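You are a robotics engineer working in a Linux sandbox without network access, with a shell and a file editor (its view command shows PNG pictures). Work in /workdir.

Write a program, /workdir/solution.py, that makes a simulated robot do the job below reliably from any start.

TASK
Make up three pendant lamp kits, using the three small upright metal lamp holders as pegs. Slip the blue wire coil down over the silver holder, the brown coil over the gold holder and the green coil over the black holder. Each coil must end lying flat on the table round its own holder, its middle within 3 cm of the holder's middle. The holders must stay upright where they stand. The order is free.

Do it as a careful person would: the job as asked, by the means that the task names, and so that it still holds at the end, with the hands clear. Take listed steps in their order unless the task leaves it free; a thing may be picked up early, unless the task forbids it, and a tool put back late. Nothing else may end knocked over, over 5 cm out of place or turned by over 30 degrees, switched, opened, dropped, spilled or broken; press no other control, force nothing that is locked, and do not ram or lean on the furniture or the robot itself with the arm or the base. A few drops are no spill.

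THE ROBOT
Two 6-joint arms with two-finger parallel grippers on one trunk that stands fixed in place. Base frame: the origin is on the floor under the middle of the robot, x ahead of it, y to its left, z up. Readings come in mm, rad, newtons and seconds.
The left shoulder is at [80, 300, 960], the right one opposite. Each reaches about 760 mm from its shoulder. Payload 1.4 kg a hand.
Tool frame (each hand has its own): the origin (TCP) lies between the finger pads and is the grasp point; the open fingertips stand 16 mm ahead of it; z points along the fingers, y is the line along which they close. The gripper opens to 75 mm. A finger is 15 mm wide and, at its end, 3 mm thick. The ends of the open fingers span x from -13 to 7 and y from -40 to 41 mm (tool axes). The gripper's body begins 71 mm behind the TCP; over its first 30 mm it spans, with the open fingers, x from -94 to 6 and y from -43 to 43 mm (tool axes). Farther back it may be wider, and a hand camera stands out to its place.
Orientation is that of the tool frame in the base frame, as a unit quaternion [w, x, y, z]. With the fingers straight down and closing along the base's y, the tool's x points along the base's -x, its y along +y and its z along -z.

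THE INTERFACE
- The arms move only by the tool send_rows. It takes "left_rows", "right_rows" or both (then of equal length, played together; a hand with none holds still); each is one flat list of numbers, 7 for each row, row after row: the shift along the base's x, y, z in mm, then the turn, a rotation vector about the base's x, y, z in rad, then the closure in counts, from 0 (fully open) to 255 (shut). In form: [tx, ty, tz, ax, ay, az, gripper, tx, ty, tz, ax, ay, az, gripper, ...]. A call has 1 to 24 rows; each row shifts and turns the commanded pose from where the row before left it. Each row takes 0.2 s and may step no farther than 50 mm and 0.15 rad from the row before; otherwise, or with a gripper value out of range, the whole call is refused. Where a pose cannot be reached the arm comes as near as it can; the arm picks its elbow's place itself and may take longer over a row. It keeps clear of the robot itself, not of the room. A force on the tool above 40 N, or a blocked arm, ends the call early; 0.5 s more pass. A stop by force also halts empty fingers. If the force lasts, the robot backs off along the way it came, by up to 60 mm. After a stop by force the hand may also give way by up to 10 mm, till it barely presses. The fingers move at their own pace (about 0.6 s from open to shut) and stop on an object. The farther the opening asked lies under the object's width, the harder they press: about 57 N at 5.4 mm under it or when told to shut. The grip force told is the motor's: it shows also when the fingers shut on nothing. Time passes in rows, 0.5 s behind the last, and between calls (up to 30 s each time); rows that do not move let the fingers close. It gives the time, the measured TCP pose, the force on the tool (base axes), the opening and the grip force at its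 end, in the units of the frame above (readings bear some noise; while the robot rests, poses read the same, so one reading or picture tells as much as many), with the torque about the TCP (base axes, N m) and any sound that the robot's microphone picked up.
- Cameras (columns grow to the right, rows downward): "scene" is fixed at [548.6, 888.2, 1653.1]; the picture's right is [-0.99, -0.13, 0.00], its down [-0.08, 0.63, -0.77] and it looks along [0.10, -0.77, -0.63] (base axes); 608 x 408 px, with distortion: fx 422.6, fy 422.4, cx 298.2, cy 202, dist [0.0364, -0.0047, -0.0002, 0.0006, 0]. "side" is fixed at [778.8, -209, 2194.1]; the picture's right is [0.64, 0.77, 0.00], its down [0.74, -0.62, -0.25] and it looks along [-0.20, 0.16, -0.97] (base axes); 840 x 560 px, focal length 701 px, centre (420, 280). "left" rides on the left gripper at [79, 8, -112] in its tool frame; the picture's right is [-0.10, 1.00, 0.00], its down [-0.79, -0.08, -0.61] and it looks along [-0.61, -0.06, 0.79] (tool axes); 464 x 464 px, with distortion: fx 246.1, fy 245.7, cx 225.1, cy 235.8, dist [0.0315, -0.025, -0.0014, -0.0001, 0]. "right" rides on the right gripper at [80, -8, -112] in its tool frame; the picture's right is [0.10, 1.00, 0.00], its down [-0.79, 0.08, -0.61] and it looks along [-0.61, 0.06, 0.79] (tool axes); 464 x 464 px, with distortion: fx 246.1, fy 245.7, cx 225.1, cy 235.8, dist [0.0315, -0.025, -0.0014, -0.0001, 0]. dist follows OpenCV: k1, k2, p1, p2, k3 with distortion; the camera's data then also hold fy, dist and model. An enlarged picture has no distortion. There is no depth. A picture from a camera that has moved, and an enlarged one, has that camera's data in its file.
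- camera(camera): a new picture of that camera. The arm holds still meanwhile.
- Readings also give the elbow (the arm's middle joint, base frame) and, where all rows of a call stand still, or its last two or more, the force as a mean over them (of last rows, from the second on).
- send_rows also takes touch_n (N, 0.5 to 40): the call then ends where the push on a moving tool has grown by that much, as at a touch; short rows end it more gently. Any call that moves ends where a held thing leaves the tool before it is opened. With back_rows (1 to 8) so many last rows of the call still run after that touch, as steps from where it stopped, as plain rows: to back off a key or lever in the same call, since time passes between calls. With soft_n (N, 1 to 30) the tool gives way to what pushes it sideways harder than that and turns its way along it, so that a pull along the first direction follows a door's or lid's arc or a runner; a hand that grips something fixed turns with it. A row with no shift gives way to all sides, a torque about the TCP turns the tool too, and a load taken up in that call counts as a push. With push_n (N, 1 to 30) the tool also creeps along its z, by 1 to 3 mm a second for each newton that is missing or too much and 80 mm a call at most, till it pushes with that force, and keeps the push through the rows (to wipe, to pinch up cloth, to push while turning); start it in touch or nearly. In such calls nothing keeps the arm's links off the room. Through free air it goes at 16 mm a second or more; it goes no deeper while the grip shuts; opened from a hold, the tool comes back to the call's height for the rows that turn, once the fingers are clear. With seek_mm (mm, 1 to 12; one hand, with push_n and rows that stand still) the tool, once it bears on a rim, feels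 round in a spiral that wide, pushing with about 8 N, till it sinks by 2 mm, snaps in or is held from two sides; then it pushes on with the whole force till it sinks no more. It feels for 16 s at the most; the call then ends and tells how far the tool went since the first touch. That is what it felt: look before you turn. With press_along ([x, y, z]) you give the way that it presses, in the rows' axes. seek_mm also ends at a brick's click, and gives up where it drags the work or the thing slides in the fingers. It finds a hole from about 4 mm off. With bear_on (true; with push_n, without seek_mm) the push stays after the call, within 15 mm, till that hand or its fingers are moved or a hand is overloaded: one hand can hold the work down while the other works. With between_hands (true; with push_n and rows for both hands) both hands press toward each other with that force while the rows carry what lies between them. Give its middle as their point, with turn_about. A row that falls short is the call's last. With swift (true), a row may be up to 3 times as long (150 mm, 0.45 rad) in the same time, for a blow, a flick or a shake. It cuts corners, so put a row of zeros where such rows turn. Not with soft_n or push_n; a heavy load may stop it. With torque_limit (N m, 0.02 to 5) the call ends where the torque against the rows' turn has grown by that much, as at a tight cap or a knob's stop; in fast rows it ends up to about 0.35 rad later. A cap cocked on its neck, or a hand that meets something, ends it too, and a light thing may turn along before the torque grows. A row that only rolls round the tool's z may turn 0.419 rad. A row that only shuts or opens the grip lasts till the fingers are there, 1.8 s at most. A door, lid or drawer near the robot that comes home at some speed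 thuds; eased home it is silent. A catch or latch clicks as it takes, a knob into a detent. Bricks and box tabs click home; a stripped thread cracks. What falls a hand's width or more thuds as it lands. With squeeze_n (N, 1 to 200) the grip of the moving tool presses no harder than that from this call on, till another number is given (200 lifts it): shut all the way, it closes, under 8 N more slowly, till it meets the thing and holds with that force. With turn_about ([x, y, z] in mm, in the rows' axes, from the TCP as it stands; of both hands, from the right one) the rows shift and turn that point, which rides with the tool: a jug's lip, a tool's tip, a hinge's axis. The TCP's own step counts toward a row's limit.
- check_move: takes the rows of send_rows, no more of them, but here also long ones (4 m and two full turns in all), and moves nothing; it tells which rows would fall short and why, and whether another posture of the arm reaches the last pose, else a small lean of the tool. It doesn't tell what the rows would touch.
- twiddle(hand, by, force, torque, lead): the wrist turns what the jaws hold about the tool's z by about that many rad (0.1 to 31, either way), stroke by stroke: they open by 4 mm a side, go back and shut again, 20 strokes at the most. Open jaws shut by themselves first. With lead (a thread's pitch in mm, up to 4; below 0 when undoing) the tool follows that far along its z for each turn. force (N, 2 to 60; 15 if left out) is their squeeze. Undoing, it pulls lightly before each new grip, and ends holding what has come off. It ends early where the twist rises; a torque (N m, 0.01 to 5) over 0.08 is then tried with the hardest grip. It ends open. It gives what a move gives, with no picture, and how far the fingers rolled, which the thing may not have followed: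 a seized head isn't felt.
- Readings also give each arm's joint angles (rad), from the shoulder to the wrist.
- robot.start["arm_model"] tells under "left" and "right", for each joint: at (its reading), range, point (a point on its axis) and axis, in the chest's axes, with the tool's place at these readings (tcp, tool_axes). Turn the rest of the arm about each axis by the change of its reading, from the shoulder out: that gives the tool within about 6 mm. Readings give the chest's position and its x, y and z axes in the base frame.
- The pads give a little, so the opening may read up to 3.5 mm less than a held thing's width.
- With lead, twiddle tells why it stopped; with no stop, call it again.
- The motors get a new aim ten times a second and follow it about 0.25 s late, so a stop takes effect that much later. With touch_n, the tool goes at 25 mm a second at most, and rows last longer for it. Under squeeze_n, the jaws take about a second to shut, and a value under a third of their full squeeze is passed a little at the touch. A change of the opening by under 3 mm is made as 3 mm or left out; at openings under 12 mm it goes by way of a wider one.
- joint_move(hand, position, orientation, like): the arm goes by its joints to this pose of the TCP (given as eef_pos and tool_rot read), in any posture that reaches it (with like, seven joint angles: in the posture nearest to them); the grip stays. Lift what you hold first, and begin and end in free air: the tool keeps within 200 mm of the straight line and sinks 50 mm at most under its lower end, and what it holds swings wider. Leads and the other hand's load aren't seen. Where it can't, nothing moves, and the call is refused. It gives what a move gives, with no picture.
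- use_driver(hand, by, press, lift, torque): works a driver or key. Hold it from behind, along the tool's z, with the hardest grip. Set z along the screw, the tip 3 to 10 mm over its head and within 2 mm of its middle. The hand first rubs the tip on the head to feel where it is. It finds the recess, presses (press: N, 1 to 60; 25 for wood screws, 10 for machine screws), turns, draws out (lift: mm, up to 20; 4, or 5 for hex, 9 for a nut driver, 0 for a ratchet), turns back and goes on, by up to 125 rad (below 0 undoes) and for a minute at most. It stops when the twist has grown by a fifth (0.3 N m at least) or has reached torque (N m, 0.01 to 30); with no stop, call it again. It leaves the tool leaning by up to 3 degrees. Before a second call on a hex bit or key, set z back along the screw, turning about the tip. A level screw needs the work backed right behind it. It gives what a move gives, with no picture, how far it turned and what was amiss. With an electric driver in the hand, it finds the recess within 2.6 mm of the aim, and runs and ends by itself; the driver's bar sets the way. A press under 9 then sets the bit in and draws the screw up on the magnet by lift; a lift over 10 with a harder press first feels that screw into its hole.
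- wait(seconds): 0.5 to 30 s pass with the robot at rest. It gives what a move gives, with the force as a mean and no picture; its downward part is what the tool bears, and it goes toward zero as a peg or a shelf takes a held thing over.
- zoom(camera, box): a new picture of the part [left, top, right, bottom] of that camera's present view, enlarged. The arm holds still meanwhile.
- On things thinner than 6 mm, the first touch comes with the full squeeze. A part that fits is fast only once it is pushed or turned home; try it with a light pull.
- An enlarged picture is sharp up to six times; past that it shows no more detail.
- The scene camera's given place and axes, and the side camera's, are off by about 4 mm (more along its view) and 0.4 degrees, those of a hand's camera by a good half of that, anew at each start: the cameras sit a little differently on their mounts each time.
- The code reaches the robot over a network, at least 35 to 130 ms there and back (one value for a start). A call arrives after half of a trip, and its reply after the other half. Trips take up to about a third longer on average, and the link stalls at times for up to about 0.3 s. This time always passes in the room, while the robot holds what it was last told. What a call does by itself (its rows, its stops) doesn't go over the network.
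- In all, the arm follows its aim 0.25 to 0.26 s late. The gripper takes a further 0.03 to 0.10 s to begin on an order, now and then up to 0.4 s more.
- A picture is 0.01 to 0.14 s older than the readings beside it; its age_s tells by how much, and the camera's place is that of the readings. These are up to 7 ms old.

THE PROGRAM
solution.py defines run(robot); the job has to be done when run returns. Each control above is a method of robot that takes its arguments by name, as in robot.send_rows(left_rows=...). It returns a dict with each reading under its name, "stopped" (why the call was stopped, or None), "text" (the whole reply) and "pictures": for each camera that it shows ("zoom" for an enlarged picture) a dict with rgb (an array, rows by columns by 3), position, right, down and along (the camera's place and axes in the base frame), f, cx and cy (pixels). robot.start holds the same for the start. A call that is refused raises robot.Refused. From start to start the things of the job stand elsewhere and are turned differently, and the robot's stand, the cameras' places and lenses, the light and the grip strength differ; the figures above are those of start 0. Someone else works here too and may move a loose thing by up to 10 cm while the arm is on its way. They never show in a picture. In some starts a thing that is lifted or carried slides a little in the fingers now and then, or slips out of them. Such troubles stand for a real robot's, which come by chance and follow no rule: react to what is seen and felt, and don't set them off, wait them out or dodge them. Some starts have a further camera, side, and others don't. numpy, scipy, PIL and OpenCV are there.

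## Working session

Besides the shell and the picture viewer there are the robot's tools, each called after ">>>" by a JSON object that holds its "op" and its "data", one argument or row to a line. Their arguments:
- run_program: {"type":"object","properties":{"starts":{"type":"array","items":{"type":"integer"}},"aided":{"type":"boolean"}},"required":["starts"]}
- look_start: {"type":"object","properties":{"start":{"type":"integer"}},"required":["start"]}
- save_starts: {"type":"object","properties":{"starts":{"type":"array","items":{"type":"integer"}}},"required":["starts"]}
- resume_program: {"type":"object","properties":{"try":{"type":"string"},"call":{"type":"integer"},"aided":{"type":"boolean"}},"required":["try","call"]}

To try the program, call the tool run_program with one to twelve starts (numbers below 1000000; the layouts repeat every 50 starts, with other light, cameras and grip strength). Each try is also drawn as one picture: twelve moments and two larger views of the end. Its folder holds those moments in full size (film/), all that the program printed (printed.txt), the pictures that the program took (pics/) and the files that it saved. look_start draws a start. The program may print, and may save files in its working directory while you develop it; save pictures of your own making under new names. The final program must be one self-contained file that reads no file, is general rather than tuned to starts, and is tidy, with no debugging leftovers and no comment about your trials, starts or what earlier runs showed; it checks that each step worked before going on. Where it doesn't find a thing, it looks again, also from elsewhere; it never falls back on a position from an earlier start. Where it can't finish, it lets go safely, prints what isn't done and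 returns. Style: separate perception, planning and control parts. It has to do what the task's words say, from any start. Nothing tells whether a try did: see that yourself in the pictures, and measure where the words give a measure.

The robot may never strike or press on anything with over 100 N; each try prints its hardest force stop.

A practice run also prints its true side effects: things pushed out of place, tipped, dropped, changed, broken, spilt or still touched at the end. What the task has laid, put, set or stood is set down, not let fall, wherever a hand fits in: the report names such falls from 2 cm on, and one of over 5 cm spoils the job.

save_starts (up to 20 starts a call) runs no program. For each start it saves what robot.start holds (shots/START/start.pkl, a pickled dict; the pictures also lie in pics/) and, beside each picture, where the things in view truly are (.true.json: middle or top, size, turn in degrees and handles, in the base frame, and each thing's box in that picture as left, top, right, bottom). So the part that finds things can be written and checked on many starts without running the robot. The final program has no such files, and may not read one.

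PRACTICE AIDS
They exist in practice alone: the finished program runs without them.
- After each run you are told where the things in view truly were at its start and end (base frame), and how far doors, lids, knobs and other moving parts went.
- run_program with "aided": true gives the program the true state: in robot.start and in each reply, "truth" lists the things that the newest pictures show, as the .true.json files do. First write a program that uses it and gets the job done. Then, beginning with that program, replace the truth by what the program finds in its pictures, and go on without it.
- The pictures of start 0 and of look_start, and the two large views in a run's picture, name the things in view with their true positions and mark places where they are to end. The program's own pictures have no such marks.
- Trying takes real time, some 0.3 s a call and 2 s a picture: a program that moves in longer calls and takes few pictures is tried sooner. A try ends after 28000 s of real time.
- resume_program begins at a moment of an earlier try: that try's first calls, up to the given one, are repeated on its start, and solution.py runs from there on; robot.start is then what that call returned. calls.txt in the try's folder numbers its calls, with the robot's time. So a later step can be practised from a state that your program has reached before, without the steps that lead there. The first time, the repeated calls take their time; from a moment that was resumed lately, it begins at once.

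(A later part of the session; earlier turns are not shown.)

```bash
cd /workdir/dev; cat src/40_control.py src/50_job.py
```

```text
# =============================================================================
# Control
# =============================================================================

# How far each joint yields to the coil's weight, per mm of its lever.
YIELD = np.array([0.0, 3.6, 4.7, 25.0, 25.0, 25.0]) * DEG / 1000
MAX_TRIM = np.array([3.0, 3.5, 3.5, 6.0, 6.0, 8.0]) * DEG
MAX_LEAD = 58.0          # if the command gets much farther ahead of the tool, the arm counts as blocked

FIRM, GENTLE = 200.0, 15.0       # squeezes, in N: to carry a coil and to slide it


class Hand:
    """Moves one arm's tool to true poses, making up for the give of its joints."""

    def __init__(self, robot, name):
        self.robot, self.name = robot, name
        self.arm = Arm(robot.start, name)
        self._take_readings(robot.start)
        self.mount = self.read.inverse() @ picture_pose(robot.start["pictures"][name])
        self.command = self.read
        self.closure = 0
        self.trim = np.zeros(6)
        self.hold = None         # the gripped coil's ring in tool axes
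        self.laden = False       # whether the arm bears that coil

    # ---- what it knows ----

    @property
    def pose(self):
        return self.arm.truly(self.read)

    @property
    def camera_pose(self):
        return self.pose @ self.mount

    @property
    def lead(self):
        return self.command.p - self.read.p

    @property
    def grips(self):
        return self.closure == 255 and self.gap > COIL_WALL

    @property
    def coil(self):
        return self.hold.moved(self.pose)

    @property
    def grip(self):
        return grip_of(self.hold)

    @property
    def frame(self):
        return self.pose @ self.grip.inverse()

    def holds_fast(self):
        """Whether the coil is in the fingers. If they read slack, it is sliding: feel whether they catch it."""
        if self.grips and self.squeeze < 3:
            self.set_fingers([0.0], pause=3)
        return self.grips

    def look(self):
        return View(self.robot.camera(camera=self.name)["pictures"][self.name], self.camera_pose)

    def camera(self):
        return Camera(self.robot, self.name, self.camera_pose)

    def take_hold(self, ring):
        self.hold = ring.moved(self.pose.inverse())

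    def correct(self, motion):
        """Take in that the tool is off from where it was believed to be by this motion, if it can be that far off."""
        tool = motion @ self.pose
        if tool.is_near(self.read, 45.0, 12 * DEG):
            self.arm.calibrate(self.read, tool)

    def start_afresh(self):
        """Drop the corrections at rest, where the tool is as it is told to be whatever a stop did to the command."""
        self.arm.calibrate(self.read, self.read)
        if not self.command.is_near(self.read, 12.0, 4 * DEG):
            self.command = self.read

    # ---- moving the tool ----

    def follow(self, tools, propped=0.0):
        """Go through the poses. Propped is the share of the coil's weight that its foot then bears."""
        shares = np.broadcast_to(propped, len(tools))
        self._play([self._command_for(tool, share) for tool, share in zip(tools, shares)])

    def nudge(self, way):
        """Shift the command as it is, so that the arm goes on bearing and pressing as it does."""
        self._play(interpolate([self.command, self.command.shifted(way)], 8.0, 1.0))

    def glide(self, goal, step=12.0):
        self.follow(interpolate([self.pose, goal], step, 4 * DEG))

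    def settle(self, goal, within=3.0):
        """Trim the command till the readings show the tool at the goal."""
        for _ in range(4):
            if self.pose.is_near(goal, within, 2 * DEG) or np.linalg.norm(self.lead) > MAX_LEAD:
                return
            lag = self.arm.angles(goal) - self.arm.angles(self.pose)
            self.trim = np.clip(self.trim + 0.8 * lag, -MAX_TRIM, MAX_TRIM)
            self.follow([goal])

    def move(self, goal, within=3.0):
        self.glide(goal)
        self.settle(goal, within)

    def untrim(self):
        self.trim = np.zeros(6)

    def lift(self):
        """Take the coil's weight over from the table, and raise it to the height at which it is carried."""
        start = self.pose
        goal = start.shifted(np.clip(CARRY_HEIGHT + TABLE_Z - self.frame.p[2], 12.0, CARRY_HEIGHT) * UP)
        self.laden = True
        self.untrim()
        rising = [start.shifted((goal.p - start.p) * share) for share in (0, 0, 0, 1 / 3, 2 / 3, 1)]
        self.follow(rising, propped=[1, 0.6, 0.3, 0, 0, 0])
        self.settle(goal, within=6.0)

    def lower(self, tool):
        """Go down to the pose at which the coil's foot stands, and hand its weight over to the table."""
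        sunk = tool.shifted(-4 * UP)
        self.glide(sunk, step=6.0)
        self.follow([sunk] * 4, propped=[0.2, 0.4, 0.6, 0.8])

    # ---- moving the fingers ----

    def set_fingers(self, gaps, pause=0, **options):
        """Bring the fingers to each of the gaps in turn, with so many rows of rest after each."""
        closures = [int(round(255 * (1 - min(gap, 75) / 75))) for gap in gaps]
        self.closure = closures[-1]
        self._send([[0.0] * 6 + [closure] for closure in closures for _ in range(1 + pause)], **options)

    def close(self, squeeze):
        self.set_fingers([0.0], pause=1 if squeeze == FIRM else 5, squeeze_n=squeeze)

    def release(self):
        """Part the fingers; little by little if they grip, so that a standing coil sinks flat between them."""
        gaps = np.arange(self.gap - 3, max(LEAVE_GAP, self.gap + 12) + 1.5, 3.1) if self.grips else [OPEN_GAP]
        for _ in range(4):
            with suppress(Stopped):
                self.set_fingers([gap for gap in gaps if gap > self.gap - 4] or [self.gap], pause=2)
                break
        self.hold, self.laden = None, False
        self.untrim()

    # ---- the link to the robot ----

    def _command_for(self, tool, propped):
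        chain, angles = self.arm.chain, self.arm.angles(tool)
        if self.laden:
            placed, pivots, axes = chain.place(angles)
            lever = placed.point(self.hold.centre) - pivots
            lever -= propped * (placed.point(self.grip.inverse().p) - pivots)
            angles = angles - YIELD * dot(axes, np.cross(lever, -UP))
        return chain.place(np.clip(angles + self.trim, chain.lowest + DEG, chain.highest - DEG))[0]

    def _play(self, commands):
        steps = (45.0, 0.14) if self.hold is None else (16.0, 0.06)
        poses = [self.command] + interpolate([self.command, *commands], *steps)
        self.command = poses[-1]
        self._send([[*(b.p - a.p), *rotvec(b.R @ a.R.T), self.closure] for a, b in zip(poses, poses[1:])])

    def _send(self, rows, **options):
        for first in range(0, len(rows), 24):
            flat = [float(value) for row in rows[first:first + 24] for value in row]
            try:
                reply = self.robot.send_rows(**{f"{self.name}_rows": flat}, **options)
                self._take_readings(reply)
                reason = reply["stopped"]
            except self.robot.Refused as refusal:
                reason = f"refused: {refusal}"
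            if reason:
                self.command = self.read
                self.untrim()
                raise Stopped(reason)

    def _take_readings(self, reply):
        w, x, y, z = reply[f"{self.name}_tool_rot"]
        self.read = Pose(np.array(reply[f"{self.name}_eef_pos"], float), Rotation.from_quat([x, y, z, w]).as_matrix())
        self.gap, self.squeeze = reply[f"{self.name}_finger_gap"], reply[f"{self.name}_grasp_force"]


# =============================================================================
# The job
# =============================================================================

ATTEMPTS = 7             # how often each coil may be taken hold of


class Job:
    def __init__(self, robot):
        self.hands = {name: Hand(robot, name) for name in ("left", "right")}
        self.tracker = Tracker(robot)
        self.world = self.tracker.world
        self.attempts = dict.fromkeys(KITS, 0)

    def run(self):
        for hand in self.hands.values():
            self.park(hand)
        self.tracker.first_look()
        missing = self.find(kit(*KITS))
        while pick := self.next_pick():
            self.attempts[pick.colour] += 1
            self.handle(pick)
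            is_last = all(self.world.is_seated(colour) for colour in KITS if colour != pick.colour)
            missing = self.find(kit(*KITS) if is_last else kit(pick.colour) | missing)
        for colour, finish in KITS.items():
            if kit(colour) & missing:
                print(f"Not done, or not seen to be: the {colour} coil or the {finish} holder is out of sight.")
            elif not self.world.is_seated(colour):
                print(f"Not done: the {colour} coil does not lie flat round the {finish} holder.")

    def find(self, wanted):
        """Measure all that is in view, and look for the wanted things from everywhere. Returns those not found."""
        tracker = self.tracker
        missing = wanted - tracker.measure(tracker.cameras, KITS)
        if missing:
            missing = tracker.search(tracker.cameras, missing)
        lookouts = [(hand, pose) for hand in self.hands.values() for pose in hand.arm.lookout_poses()]
        places = [place for thing, place in self.world.places().items() if thing in missing]
        for hand, pose in sorted(lookouts, key=lambda lookout: sum(lookout[0].arm.distance(p) for p in places)):
            if not missing:
                break
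            with suppress(Stopped):
                self.transit(hand, pose)
                missing = tracker.search(tracker.cameras, missing)
                if missing:
                    missing = tracker.search([hand.camera()], missing)
            self.park(hand)
        for kind, colour in missing:
            if kind == COIL:
                self.world.coils.pop(colour, None)
        return missing

    def next_pick(self):
        """The easiest move that is left to do. Coils that lean on something go first."""
        arms = [hand.arm for hand in self.hands.values()]
        todo = [colour for colour in KITS
                if self.world.knows(colour) and not self.world.is_seated(colour) and self.attempts[colour] < ATTEMPTS]
        leaning = [colour for colour in todo if self.world.coils[colour].tilt > CLEAR_LEAN]
        return (cheapest(plan_move(arms, self.world, colour) for colour in leaning)
                or cheapest(plan_move(arms, self.world, colour) for colour in todo))

    def handle(self, pick):
        """Carry or slide one coil, and end with the hand empty and out of the way whatever happens."""
        hand, colour = self.hands[pick.arm.name], pick.colour
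        try:
            pick = self.take(hand, pick)
            if pick.goal is None:
                self.deliver(hand, colour)
            else:
                self.slide(hand, colour, pick.goal)
        except Setback as setback:
            print(f"A setback with the {colour} coil: {setback}.")
            if hand.laden and hand.grips:
                self.put_down(hand, colour)
        if hand.hold is not None:
            self.world.coils[colour] = Ring.lying(laid_flat(hand.frame))
        hand.release()
        self.park(hand)

    # ---- with the hand empty ----

    def transit(self, hand, goal):
        hand.untrim()
        hand.follow(plan_transit(hand.arm, hand.pose, goal, self.world))

    def park(self, hand):
        """Draw the hand clear and bring it to rest beside the trunk."""
        for _ in range(3):
            with suppress(Stopped):
                hand.glide(withdrawn(hand.pose))
                self.transit(hand, hand.arm.rest_pose())
                hand.start_afresh()
                return

    def take(self, hand, pick):
        """Grip the coil's wall, following the coil if it has been moved. Returns the pick as it was made."""
        colour = pick.colour
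        hand.set_fingers([OPEN_GAP])
        for _ in range(6):
            expected, tie = self.world.coils[colour], self.world.ties[colour]
            self.transit(hand, withdrawn(pick.tool(expected)))
            self.tracker.sight_coil(hand, colour)
            ring = self.world.coils[colour]
            if not ring.is_near(expected, 25.0, 8 * DEG) or abs(wrap(8 * (self.world.ties[colour] - tie))) > 0.9:
                pick = plan_move([hand.arm], self.world, colour)
                if pick is None:
                    raise Setback("it no longer lies within this arm's reach")
            elif self.straddle(hand, colour, pick.tool(ring)):
                hand.close(FIRM if pick.goal is None else GENTLE)
                if not hand.grips:
                    raise Setback("the fingers missed its wall")
                hand.take_hold(ring)
                return pick
        raise Setback("the fingers couldn't be set on its wall")

    def straddle(self, hand, colour, tool):
        """Set the open fingers astride the coil's wall; tells whether it was still there."""
        hand.move(withdrawn(tool))
        hand.move(tool.shifted(8 * UP))
        if not self.tracker.confirm_coil(hand, colour):
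            hand.glide(withdrawn(hand.pose))
            return False
        hand.settle(tool.shifted(8 * UP), within=4.0)
        hand.follow([tool.shifted(3 * UP), tool.shifted(-2 * UP)])
        return True

    # ---- with a coil in the hand ----

    def deliver(self, hand, colour):
        """Bring the gripped coil over its holder and stand it on its foot there."""
        hand.lift()
        self.tracker.track(hand, colour)
        if is_shallow(hand.grip):
            raise Setback("it slid down in the fingers")
        for _ in range(3):
            if self.hook_on(hand, colour, self.approach(hand, colour)):
                return
        raise Setback("it couldn't be lined up with its holder")

    def carry(self, hand, colour, frames):
        grip = hand.grip
        hand.follow([frame @ grip for frame in interpolate([hand.frame, *frames], 14.0, 3 * DEG)])
        hand.settle(frames[-1] @ grip, within=5.0)
        self.tracker.track(hand, colour)

    def approach(self, hand, colour):
        """Carry the coil to just before its holder. Returns the hook to go on with."""
        for _ in range(5):
            carry = plan_carry(hand.arm, hand.frame, hand.grip, self.world, colour)
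            if carry.cost >= IMPOSSIBLE:
                raise Setback("there is no clear way to its holder with this grip")
            if hand.frame.is_near(carry.frames[-1], 30.0, 15 * DEG):
                return carry.hook
            self.carry(hand, colour, carry.frames)
        raise Setback("it couldn't be brought up to its holder")

    def hook_on(self, hand, colour, hook):
        """Pass the coil's raised side over the holder and stand it on its foot; tells whether it stands right."""
        holders, goal = self.world.holders, laid_flat(hook.down(np.zeros(3)))
        for tolerance in (8.0, 10.0, 13.0):
            hand.move(hook.over(holders[colour]) @ hand.grip, within=5.0)
            self.tracker.track(hand, colour)
            miss = np.linalg.norm(self.way_to(hand, colour, goal))
            if not tolerance < miss < 30.0:
                break
        if miss > tolerance:
            return False
        hand.lower(hook.down(holders[colour]) @ hand.grip)
        if hand.coil.height < 14.0:
            self.tracker.track(hand, colour, standing=True)
            if (np.linalg.norm(self.way_to(hand, colour, goal)) < 30.0 and self.drag(hand, colour, goal, 5.5) < 12.0
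                    and swing_room(hand.frame, holders[colour]) > 3.0):
                return True
        hand.lift()
        self.tracker.track(hand, colour)
        return False

    def slide(self, hand, colour, goal):
        """Move the lying coil to the goal without lifting it."""
        hand.nudge(-3 * UP)
        self.tracker.track(hand, colour, standing=True)
        self.drag(hand, colour, goal, 2.5 if self.world.encircles(colour) else 12.0)
        hand.glide(hand.pose)

    def drag(self, hand, colour, goal, within):
        """Drag the coil over the table toward the goal while it follows. Returns the distance that is left."""
        for _ in range(6):
            way = self.way_to(hand, colour, goal)
            if np.linalg.norm(way) < within or np.linalg.norm(hand.lead[:2]) > 30.0:
                break
            hand.nudge(0.9 * way)
            self.tracker.track(hand, colour, standing=True)
        return np.linalg.norm(self.way_to(hand, colour, goal))

    def way_to(self, hand, colour, goal):
        """From where the gripped coil would come to lie to the goal, which counts from its holder's foot."""
        return (self.world.holders[colour] + goal - laid_flat(hand.frame)) * [1, 1, 0]

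    def put_down(self, hand, colour):
        """Stand a coil that can't be delivered on the table, at a free place if it can be brought to one."""
        for _ in range(4):
            with suppress(Setback):
                if hand.grips:
                    self.carry(hand, colour, plan_put_down(hand.arm, hand.frame, hand.grip, self.world, colour))
                break
        with suppress(Setback):
            hand.lower(hand.pose.shifted(-hand.coil.height * UP))


def run(robot):
    Job(robot).run()
```

```bash
cd /workdir/dev; cat src/30_planning.py
```

```text
# =============================================================================
# Planning
# =============================================================================
# A "frame" rides on a coil: its origin is the foot, the lower outer edge under the grip; x points to
# the coil's middle and z along its axis. Its heading is the azimuth of x, its tilt the rise of x.

OPEN_GAP = 58.0          # finger gaps: to straddle the wall, holding it, and to leave it
HELD_GAP = 24.0
LEAVE_GAP = 46.0
FINGERTIP = 16.0         # how far the fingers reach beyond the TCP
PAD = np.array([-8.0, 0.0, -14.0])      # in tool axes: the middle of where the fingers bear on the wall
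CARRY_HEIGHT = 26.0      # of the coil's foot over the table
EASY_REACH = 520.0       # up to this far from the shoulder, a coil is easily picked up
NEAREST_X = 430.0        # no coil is set down nearer to the table's front edge
IMPOSSIBLE = 1000.0      # a cost from here on rules a move out

COIL_IN_FRAME = Ring(np.array([COIL_OUTER, 0.0, COIL_HALF]), UP)
COIL_SURFACE = np.concatenate([
    COIL_IN_FRAME.centre + radius * level(np.arange(20) * np.pi / 10) + (COIL_CORNER - COIL_HALF) * UP
    for radius in (COIL_MID - COIL_WALL + COIL_CORNER, COIL_OUTER - COIL_CORNER)])


# ---- the arm ----------------------------------------------------------------

class Chain:
    """An arm's kinematics: a yaw joint, three pitch joints, a sideways swing and a roll."""

    def __init__(self, start, name):
        model, moving = start["arm_model"][name], [0, 1, 3, 4, 5, 6]
        chest = np.array(start["chest position"])
        pivots = np.array(model["point"])[moving] + chest
        tool = Pose(np.array(model["tcp"]) + chest, np.array(model["tool_axes"]).T)
        in_tool = tool.inverse().points(pivots)
        self.root = np.array([*pivots[0, :2], pivots[1, 2]])
        self.offset = np.linalg.norm(pivots[1] - self.root)
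        self.upper, self.fore = np.linalg.norm(np.diff(pivots[1:4], axis=0), axis=1)
        self.wrist = np.array([in_tool[5, 0], 0.0, in_tool[4, 2]])
        self.link = in_tool[4, 2] - in_tool[3, 2]
        angles = self.solve(tool)[0]
        signs = np.sign(dot(self.place(angles)[2], np.array(model["axis"])[moving]))
        travel = np.array(model["range"])[moving].T - np.array(model["at"])[moving]
        self.lowest, self.highest = np.sort(angles + signs * travel, axis=0)
        self.lowest[2] = max(self.lowest[2], 0.1)

    def solve(self, tool):
        """The joint angles for the tool's pose(s), and how much farther the arm could stretch."""
        wrist, x, z = tool.point(self.wrist) - self.root, tool.R[..., 0], tool.R[..., 2]
        yaw = azimuth_of(wrist)
        ahead = level(yaw)
        pitch = np.arctan2(-z[..., 2], dot(z, ahead))
        swing = np.arcsin(np.clip(dot(z, np.cross(UP, ahead)), -1, 1))
        out = dot(wrist, ahead) - self.offset - self.link * np.cos(pitch)
        rise = wrist[..., 2] + self.link * np.sin(pitch)
        span = np.hypot(out, rise)
        bend = np.arccos(np.clip((span ** 2 - self.upper ** 2 - self.fore ** 2) / (2 * self.upper * self.fore), -1, 1))
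        shoulder = np.arctan2(-rise, out) - np.arctan2(self.fore * np.sin(bend), self.upper + self.fore * np.cos(bend))
        under = -ahead * np.sin(pitch)[..., None] - UP * np.cos(pitch)[..., None]
        roll = np.arctan2(dot(np.cross(under, x), z), dot(under, x))
        angles = np.stack([yaw, shoulder, bend, pitch - shoulder - bend, swing, roll], -1)
        return angles, self.upper + self.fore - span

    def place(self, angles):
        """The tool's pose at these angles, and a point on each joint's axis and its direction."""
        ahead, left = level(angles[0]), level(angles[0] + np.pi / 2)
        pitches = np.cumsum([0, *angles[1:4], np.pi / 2])
        ways = np.outer(np.cos(pitches), ahead) - np.outer(np.sin(pitches), UP)
        lengths = np.array([[self.offset], [self.upper], [self.fore], [self.link], [0.0]])
        pivots = np.vstack([self.root, self.root + np.cumsum(lengths * ways, axis=0)])
        z = ways[3] * np.cos(angles[4]) + left * np.sin(angles[4])
        x = turn(z * angles[5]) @ ways[4]
        at_wrist = Pose.from_axes(pivots[5], x, np.cross(z, x))
        tool = Pose(at_wrist.point(-self.wrist), at_wrist.R)
        return tool, pivots, np.array([UP, left, left, left, -ways[4], z])


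class Arm:
    """An arm's chain, and how its tool truly lies against what the motors read."""

    def __init__(self, start, name):
        self.name = name
        self.chain = Chain(start, name)
        self.pivot = self.chain.wrist - self.chain.link * UP     # in tool axes: about where the arm gives most
        self.shift, self.skew = np.zeros(3), np.eye(3)

    def truly(self, read):
        R = self.skew @ read.R
        return Pose(read.point(self.pivot) + self.shift - R @ self.pivot, R)

    def as_read(self, tool):
        R = self.skew.T @ tool.R
        return Pose(tool.point(self.pivot) - self.shift - R @ self.pivot, R)

    def calibrate(self, read, tool):
        self.shift, self.skew = tool.point(self.pivot) - read.point(self.pivot), tool.R @ read.R.T

    def angles(self, tool):
        return self.chain.solve(self.as_read(tool))[0]

    def bearing(self, point):
        return azimuth_of(point - self.chain.root)

    def raised_pose(self, bearing, radius, height, lean=0.0):
        """The hand over the table at this bearing and distance from the shoulder, leaning outward."""
        p = self.chain.root * [1, 1, 0] + radius * level(bearing) + (TABLE_Z + height) * UP
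        return Pose.from_axes(p, -level(bearing) * np.cos(lean) - UP * np.sin(lean), level(bearing + np.pi / 2))

    def rest_pose(self):
        return self.raised_pose(np.sign(self.chain.root[1]) * 25 * DEG, 200.0, 130.0)

    def lookout_poses(self):
        inward = -np.sign(self.chain.root[1])
        return [self.raised_pose(inward * 20 * DEG, 260.0, 235.0, 30 * DEG),
                self.raised_pose(0.0, 340.0, 250.0, 38 * DEG)]

    def distance(self, points):
        return np.linalg.norm((points - self.chain.root)[..., :2], axis=-1)

    def strain(self, tools):
        """The cost of coming near the end of the reach or of a joint's travel."""
        angles, slack = self.chain.solve(self.as_read(tools))
        travel = np.minimum(angles - self.chain.lowest, self.chain.highest - angles)
        return 3 * shortfall(slack, 50.0, 8.0) + shortfall(travel.min(axis=-1), 14 * DEG, 4 * DEG)


# ---- costs ------------------------------------------------------------------

def shortfall(value, ample, least):
    """0 where the value is ample, 1 at the least that will do, impossible below that."""
    lack = np.clip((ample - value) / (ample - least), 0, 3)
    return lack ** 2 + IMPOSSIBLE * (lack > 1)


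def gripper_points(gap):
    """Points on the gripper's surface, in tool axes: on the fingers, and on all behind them."""
    fingers = [(x, side * (gap / 2 + 3 + 22 * back), 16 - 80 * back)
               for back in np.linspace(0, 1, 5) for side in (-1, 1) for x in (7, -3 - 38 * back, -13 - 77 * back)]
    body = [(x, y, z) for x in (6, -27, -60, -94) for y in (-43, 0, 43) for z in (-71, -101)]
    motor = [(-44 + x, y, z) for x, y, _ in 32 * level(np.arange(6) * np.pi / 3) for z in (-135, -170)]
    stalk = [(x, y, -122) for x in (25, 50) for y in (-12, 12)]
    camera = [(x, y, z) for x in (74, 100) for y in (-20, 20) for z in (-108, -134)]
    return np.array(fingers), np.array(body + motor + stalk + camera)


def clutter_cost(world, points):
    """The cost of coming near clutter. It rules nothing out, as places hidden from the cameras look like clutter."""
    return np.clip(1 - world.clutter.clearance(points).min(axis=-1) / 25, 0, 2) ** 2


def hand_cost(arm, tools, gap, world, colour):
    """The cost of the tool's poses; the fingers may touch the coil of that colour."""
    fingers, body = (tools.points(points) for points in gripper_points(gap))
    points = np.concatenate([fingers, body], axis=-2)
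    room = world.clearance(points, colour).min(axis=-1)
    headroom = body[..., 2].min(axis=-1) - TABLE_Z
    return (arm.strain(tools) + 2 * shortfall(room, 25.0, 2.0) + shortfall(headroom, 25.0, 3.0)
            + clutter_cost(world, points))


def held_cost(arm, frames, grip, world, colour):
    """The cost of holding the coil at these frames."""
    surface = frames.points(COIL_SURFACE)
    room = world.clearance(surface, colour).min(axis=-1) - COIL_CORNER
    return (hand_cost(arm, frames @ grip, HELD_GAP, world, colour) + 2 * shortfall(room, 22.0, 1.0)
            + clutter_cost(world, surface))


def lying_room(places, world, colour, but_holder=None):
    """How far the coil would be from the other coils and the holders if it lay at these places."""
    return world.clearance(places * [1, 1, 0] + (TABLE_Z + COIL_HALF) * UP, colour, but_holder) - COIL_REACH


def spot_cost(arm, places, world, colour):
    """The cost of leaving the coil at these places, to pick it up again."""
    room = np.minimum(lying_room(places, world, colour), world.clutter.distance(places) - COIL_REACH)
    too_far = np.maximum(arm.distance(places) - EASY_REACH, 0)
    return 5 * np.clip(1 - room / 30, 0, 2) ** 2 + (too_far / 70) ** 2 + IMPOSSIBLE * (places[..., 0] < NEAREST_X)


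def grid(*values):
    """Every combination of the values, as flat arrays."""
    return [axis.ravel() for axis in np.meshgrid(*values, indexing="ij")]


# ---- frames and grips -------------------------------------------------------

def frame_on(ring, way):
    """The frame on this ring whose x axis is nearest to the given way(s)."""
    x = unit(way - dot(way, ring.normal)[..., None] * ring.normal)
    return Pose.from_axes(ring.centre - COIL_OUTER * x - COIL_HALF * ring.normal, x, np.cross(ring.normal, x))


def frame_at(foot, heading, tilt):
    x = level(heading) * np.cos(tilt)[..., None] + UP * np.sin(tilt)[..., None]
    return Pose.from_axes(foot, x, level(heading + np.pi / 2))


def heading_of(frames):
    return azimuth_of(frames.R[..., 0])


def laid_flat(frames):
    """Where the coil's middle comes to lie when it sinks flat about its foot."""
    return frames.p + COIL_OUTER * level(heading_of(frames))


def grip_pose(side, lean, cant=0.0):
    """The tool in the frame. Its fingers straddle the wall down to the table, lean along it and cant across it."""
    across, down = np.array([np.cos(cant), 0.0, np.sin(cant)]), np.array([np.sin(cant), 0.0, -np.cos(cant)])
    y, z = side * across, down * np.cos(lean) - np.array([0.0, side * np.sin(lean), 0.0])
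    x = np.cross(y, z)
    p = (across @ [COIL_WALL, 0.0, COIL_HALF]) * across - FINGERTIP * down
    p[1] = -PAD @ [x[1], y[1], z[1]]
    return Pose.from_axes(p, x, y)


def grip_of(hold):
    """The tool in the frame of a coil that lies like this in the tool's axes."""
    return frame_on(hold, np.array([0.0, np.sign(hold.centre[1]), 0.0])).inverse()


def is_shallow(grip):
    """Whether the fingertips reach less than halfway down the wall."""
    return grip.point([0.0, 0.0, FINGERTIP])[2] > COIL_HALF


def lifted(poses):
    return poses.shifted(CARRY_HEIGHT * UP)


def withdrawn(tools):
    """Where the hand comes from before it grips, and goes to after it lets go."""
    return tools.shifted(40 * UP - 40 * tools.R[..., 2])


# ---- setting a coil down ----------------------------------------------------

@dataclass(frozen=True)
class Hook:
    """How the coil goes over its holder. Each field may be a batch."""
    heading: np.ndarray
    tilt: np.ndarray
    depth: np.ndarray        # from the coil's foot to the holder's middle: along the heading
    aside: np.ndarray        # and to the left of it

    def __getitem__(self, index):
        return Hook(self.heading[index], self.tilt[index], self.depth[index], self.aside[index])

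    def frame(self, holder, height, short=0.0):
        reach = ((self.depth + short)[..., None] * level(self.heading)
                 + self.aside[..., None] * level(self.heading + np.pi / 2))
        return frame_at(holder - reach + height * UP, self.heading, self.tilt)

    def before(self, holder):
        return self.frame(holder, CARRY_HEIGHT + 4, 45.0)

    def over(self, holder):
        return self.frame(holder, CARRY_HEIGHT)

    def down(self, holder):
        return self.frame(holder, 0.0)


def swing_room(frames, holder):
    """By how much the coil's inside clears the holder as it sinks flat about its foot."""
    rim = HOLDER_RADIUS * level(np.arange(16) * np.pi / 8)
    outline = holder + np.concatenate([rim, rim + HOLDER_HEIGHT * UP]) - frames.p[..., None, :] * [1, 1, 0]
    heading = heading_of(frames)[..., None]
    ahead = np.hypot(dot(outline, level(heading)), outline[..., 2] - TABLE_Z)
    across = dot(outline, level(heading + np.pi / 2))
    return COIL_MID - COIL_WALL - np.hypot(ahead - COIL_OUTER, across).max(axis=-1)


def best_seats(headings, world, colour):
    """For each heading: the best depth and aside, which lay the coil clear of its neighbours, and their cost."""
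    holder = world.holders[colour]
    depths, asides = grid(np.arange(68.0, 89.0, 2), np.arange(-18.0, 19.0, 3))
    frames = Hook(*np.broadcast_arrays(headings[:, None], 0.0, depths, asides)).down(holder)
    middles = laid_flat(frames)
    crowding = np.clip(COIL_REACH + 4 - world.clutter.distance(middles), 0, 60)
    costs = (2 * shortfall(swing_room(frames, holder), 18.0, 4.0) + (crowding / 11) ** 2
             + 2 * shortfall(lying_room(middles, world, colour, colour), 10.0, -12.0)
             + (np.linalg.norm(middles - holder, axis=-1) / 25) ** 2)
    best = costs.argmin(axis=1)
    return depths[best], asides[best], costs.min(axis=1)


def hook_options(arm, world, colour):
    """All ways for this arm to hook the coil over its holder, and what they cost whatever the grip."""
    sideways = np.arange(-64, 65, 8) * DEG
    headings = arm.bearing(world.holders[colour]) + sideways
    depths, asides, costs = best_seats(headings, world, colour)
    k, tilts = grid(np.arange(len(headings)), np.arange(32, 61, 4) * DEG)
    return (Hook(headings[k], tilts, depths[k], asides[k]),
            costs[k] + 0.3 * (sideways[k] / (45 * DEG)) ** 2 + ((tilts - 30 * DEG) / (15 * DEG)) ** 2)


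def hook_costs(arm, hooks, grip, world, colour):
    holder = world.holders[colour]
    opened = hooks.down(holder) @ grip
    return np.max([hand_cost(arm, hooks.before(holder) @ grip, HELD_GAP, world, colour),
                   hand_cost(arm, hooks.over(holder) @ grip, HELD_GAP, world, colour),
                   hand_cost(arm, opened, LEAVE_GAP, world, colour),
                   hand_cost(arm, withdrawn(opened), LEAVE_GAP, world, colour)], axis=0)


@dataclass(frozen=True)
class Carry:
    cost: float
    hook: Hook
    frames: list             # waypoints up to just before the holder


def plan_route(arm, start, hook, grip, world, colour):
    """The lowest clear way for the held coil from its present frame to the hook."""
    goal, heading, tilt = hook.before(world.holders[colour]), heading_of(start), np.arcsin(start.R[2, 0])
    routes = []
    for height, back, first_tilt in zip(*grid((CARRY_HEIGHT + 4, 55.0, 90.0), (0.0, 35.0), (tilt, hook.tilt))):
        foot = np.array([*start.p[:2], TABLE_Z + height]) - back * level(heading)
        frames = [frame_at(foot, heading, first_tilt), goal.shifted((foot[2] - goal.p[2]) * UP), goal]
        path = Pose.stack(interpolate([start, *frames], 20.0, 10 * DEG)[1:])
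        detour = (height - CARRY_HEIGHT) / 50 + back / 150 + abs(first_tilt - tilt) / 4
        routes.append(Carry(held_cost(arm, path, grip, world, colour).max() + detour, hook, frames))
    return min(routes, key=lambda route: route.cost)


def turning_cost(a, b):
    return 0.4 * (wrap(a - b) / (60 * DEG)) ** 2


def plan_carry(arm, start, grip, world, colour):
    """The best way to bring the held coil from its present frame to its holder."""
    hooks, costs = hook_options(arm, world, colour)
    costs = costs + hook_costs(arm, hooks, grip, world, colour) + turning_cost(hooks.heading, heading_of(start))
    carries = []
    for k in np.argsort(costs)[:5]:
        route = plan_route(arm, start, hooks[k], grip, world, colour)
        carries.append(replace(route, cost=route.cost + costs[k]))
    return min(carries, key=lambda carry: carry.cost)


def plan_put_down(arm, start, grip, world, colour):
    """The held coil's way, up as need be and then straight back, to over a place where it can be laid down clear."""
    heading, backs, ways = heading_of(start), np.arange(0.0, 240.0, 15), []
    for height in np.maximum(start.p[2] - TABLE_Z, (0.0, CARRY_HEIGHT, HOLDER_HEIGHT + 20)):
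        feet = np.array([*start.p[:2], TABLE_Z + height]) - backs[:, None] * level(heading)
        frames = frame_at(feet, np.full_like(backs, heading), np.full_like(backs, np.arcsin(start.R[2, 0])))
        going = np.maximum.accumulate(held_cost(arm, frames, grip, world, colour))
        going += IMPOSSIBLE * (backs > 0) * (height < CARRY_HEIGHT / 2)
        costs = going + spot_cost(arm, laid_flat(frames), world, colour) + backs / 200 + height / 100
        ways.append((costs.min(), [frames[0], frames[np.argmin(costs)]]))
    return min(ways, key=lambda way: way[0])[1]


# ---- taking hold of a coil --------------------------------------------------

@dataclass(frozen=True)
class Pick:
    """How to take a coil: to carry it to its holder or, given a goal (from the holder's foot), to slide it there."""
    cost: float
    arm: Arm
    colour: str
    heading: float
    grip: Pose
    goal: np.ndarray = None

    def tool(self, ring):
        return frame_on(ring, level(self.heading)) @ self.grip


def bulge_cost(headings, tie):
    """The cost of gripping near a bulge of the wall, off which the coil would roll aside when it is let go."""
    from_flat = wrap(8 * (headings - tie) + np.pi) / 8
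    return (from_flat / (10 * DEG)) ** 2


def pick_headings(arm, world, colour):
    """The headings at which this arm might grip the coil, and their costs."""
    tie = world.ties[colour]
    headings = tie + np.arange(48) * 7.5 * DEG
    headings = wrap(headings[np.abs(wrap(headings - arm.bearing(world.coils[colour].centre))) < 120 * DEG])
    return headings, bulge_cost(headings, tie)


def pick_costs(arm, tools, world, colour):
    return np.max([hand_cost(arm, pose, OPEN_GAP, world, colour) for pose in (tools, withdrawn(tools))], axis=0)


def plan_pick(arm, world, colour):
    """The best grip to carry this coil by, judged by the whole way to its holder."""
    ring, options = world.coils[colour], []
    headings, bulges = pick_headings(arm, world, colour)
    hooks, seating = hook_options(arm, world, colour)
    for side, lean in zip(*grid((-1, 1), np.arange(0, 50, 8) * DEG)):
        grip = grip_pose(side, lean)
        taking = pick_costs(arm, frame_on(ring, level(headings)) @ grip, world, colour) + bulges
        if taking.min() < IMPOSSIBLE:
            hooking = seating + hook_costs(arm, hooks, grip, world, colour)
            costs = taking[:, None] + hooking + turning_cost(headings[:, None], hooks.heading)
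            i, k = np.unravel_index(np.argmin(costs), costs.shape)
            options.append((costs[i, k] + (lean / (30 * DEG)) ** 2, headings[i], grip, hooks[k]))
    picks = []
    for cost, heading, grip, hook in sorted(options, key=lambda option: option[0])[:5]:
        route = plan_route(arm, lifted(frame_on(ring, level(heading))), hook, grip, world, colour)
        picks.append(Pick(cost + route.cost, arm, colour, heading, grip))
    return cheapest(picks)


def better_seat(world, colour):
    """The way that a coil round its holder has to slide to lie well inside the tolerance and off any clutter."""
    radii, azimuths = grid(np.arange(0.0, 22.0, 3), np.arange(36) * 10 * DEG)
    places = world.holders[colour] + radii[:, None] * level(azimuths)
    costs = 0.02 * radii ** 2 - np.minimum(world.clutter.distance(places), COIL_REACH + 15)
    way = (places[np.argmin(costs)] - world.coils[colour].centre) * [1, 1, 0]
    return way if np.linalg.norm(way) > 4 else None


def way_nearer(arm, world, colour):
    """A clear way to slide the coil to where it is easier to pick up."""
    centre = world.coils[colour].centre
    lengths, azimuths = np.arange(0.0, 220.0, 15), arm.bearing(centre) + np.arange(100, 261, 10) * DEG
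    ways = lengths[:, None, None] * level(azimuths)
    room = lying_room(centre + ways, world, colour)
    blocked = np.minimum.accumulate(room, axis=0) < min(room[0, 0] - 1, 6.0)
    costs = spot_cost(arm, centre + ways, world, colour) + IMPOSSIBLE * blocked + lengths[:, None] / 300
    way = ways[np.unravel_index(np.argmin(costs), costs.shape)]
    return way if way.any() else None


def plan_slide(arm, world, colour):
    """The best grip to slide this coil by, and where to."""
    ring, picks = world.coils[colour], []
    way = better_seat(world, colour) if world.encircles(colour) else way_nearer(arm, world, colour)
    if way is None or ring.tilt > 15 * DEG:
        return None
    headings, bulges = pick_headings(arm, world, colour)
    askew = 1 + np.cos(headings - azimuth_of(way))
    for side, lean, cant in zip(*grid((-1, 1), np.arange(0, 50, 12) * DEG, np.arange(0, 31, 10) * DEG)):
        grip = grip_pose(side, lean, cant)
        tools = frame_on(ring, level(headings)) @ grip
        costs = (pick_costs(arm, tools, world, colour) + pick_costs(arm, tools.shifted(way), world, colour)
                 + bulges / 2 + 3 * askew + (lean / (30 * DEG)) ** 2 + (cant / (20 * DEG)) ** 2)
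        best = np.argmin(costs)
        picks.append(Pick(costs[best], arm, colour, headings[best], grip, ring.centre + way - world.holders[colour]))
    return cheapest(picks)


def cheapest(picks):
    return min((pick for pick in picks if pick and pick.cost < IMPOSSIBLE), key=lambda pick: pick.cost, default=None)


def plan_move(arms, world, colour):
    """What to do next with this coil: carry it to its holder or, where that isn't needed or possible, slide it."""
    carrying = None if world.encircles(colour) else cheapest(plan_pick(arm, world, colour) for arm in arms)
    return carrying or cheapest(plan_slide(arm, world, colour) for arm in arms)


# ---- moving the empty hand --------------------------------------------------

def plan_transit(arm, start, goal, world):
    """Tool poses along even turns of the joints, by way of raised poses where the direct way is tight."""
    def path_through(waypoints):
        angles = [arm.angles(pose) for pose in waypoints]
        steps = [np.linspace(a, b, int(np.abs(b - a).max() / 0.08) + 2)[1:] for a, b in zip(angles, angles[1:])]
        return [arm.truly(arm.chain.place(step)[0]) for step in np.concatenate(steps)]

    def cost(path):
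        points = Pose.stack(path).points(np.concatenate(gripper_points(OPEN_GAP)))
        room = np.minimum(world.clearance(points), points[..., 2] - TABLE_Z - HOLDER_HEIGHT / 2).min(axis=-1)
        return shortfall(room, 45.0, 0.0).sum() + 0.02 * len(path)

    near, far = (arm.raised_pose(arm.bearing(pose.p), 340.0, 190.0, 15 * DEG) for pose in (start, goal))
    return min((path_through([start, *via, goal]) for via in ([], [near], [far], [near, far])), key=cost)
```

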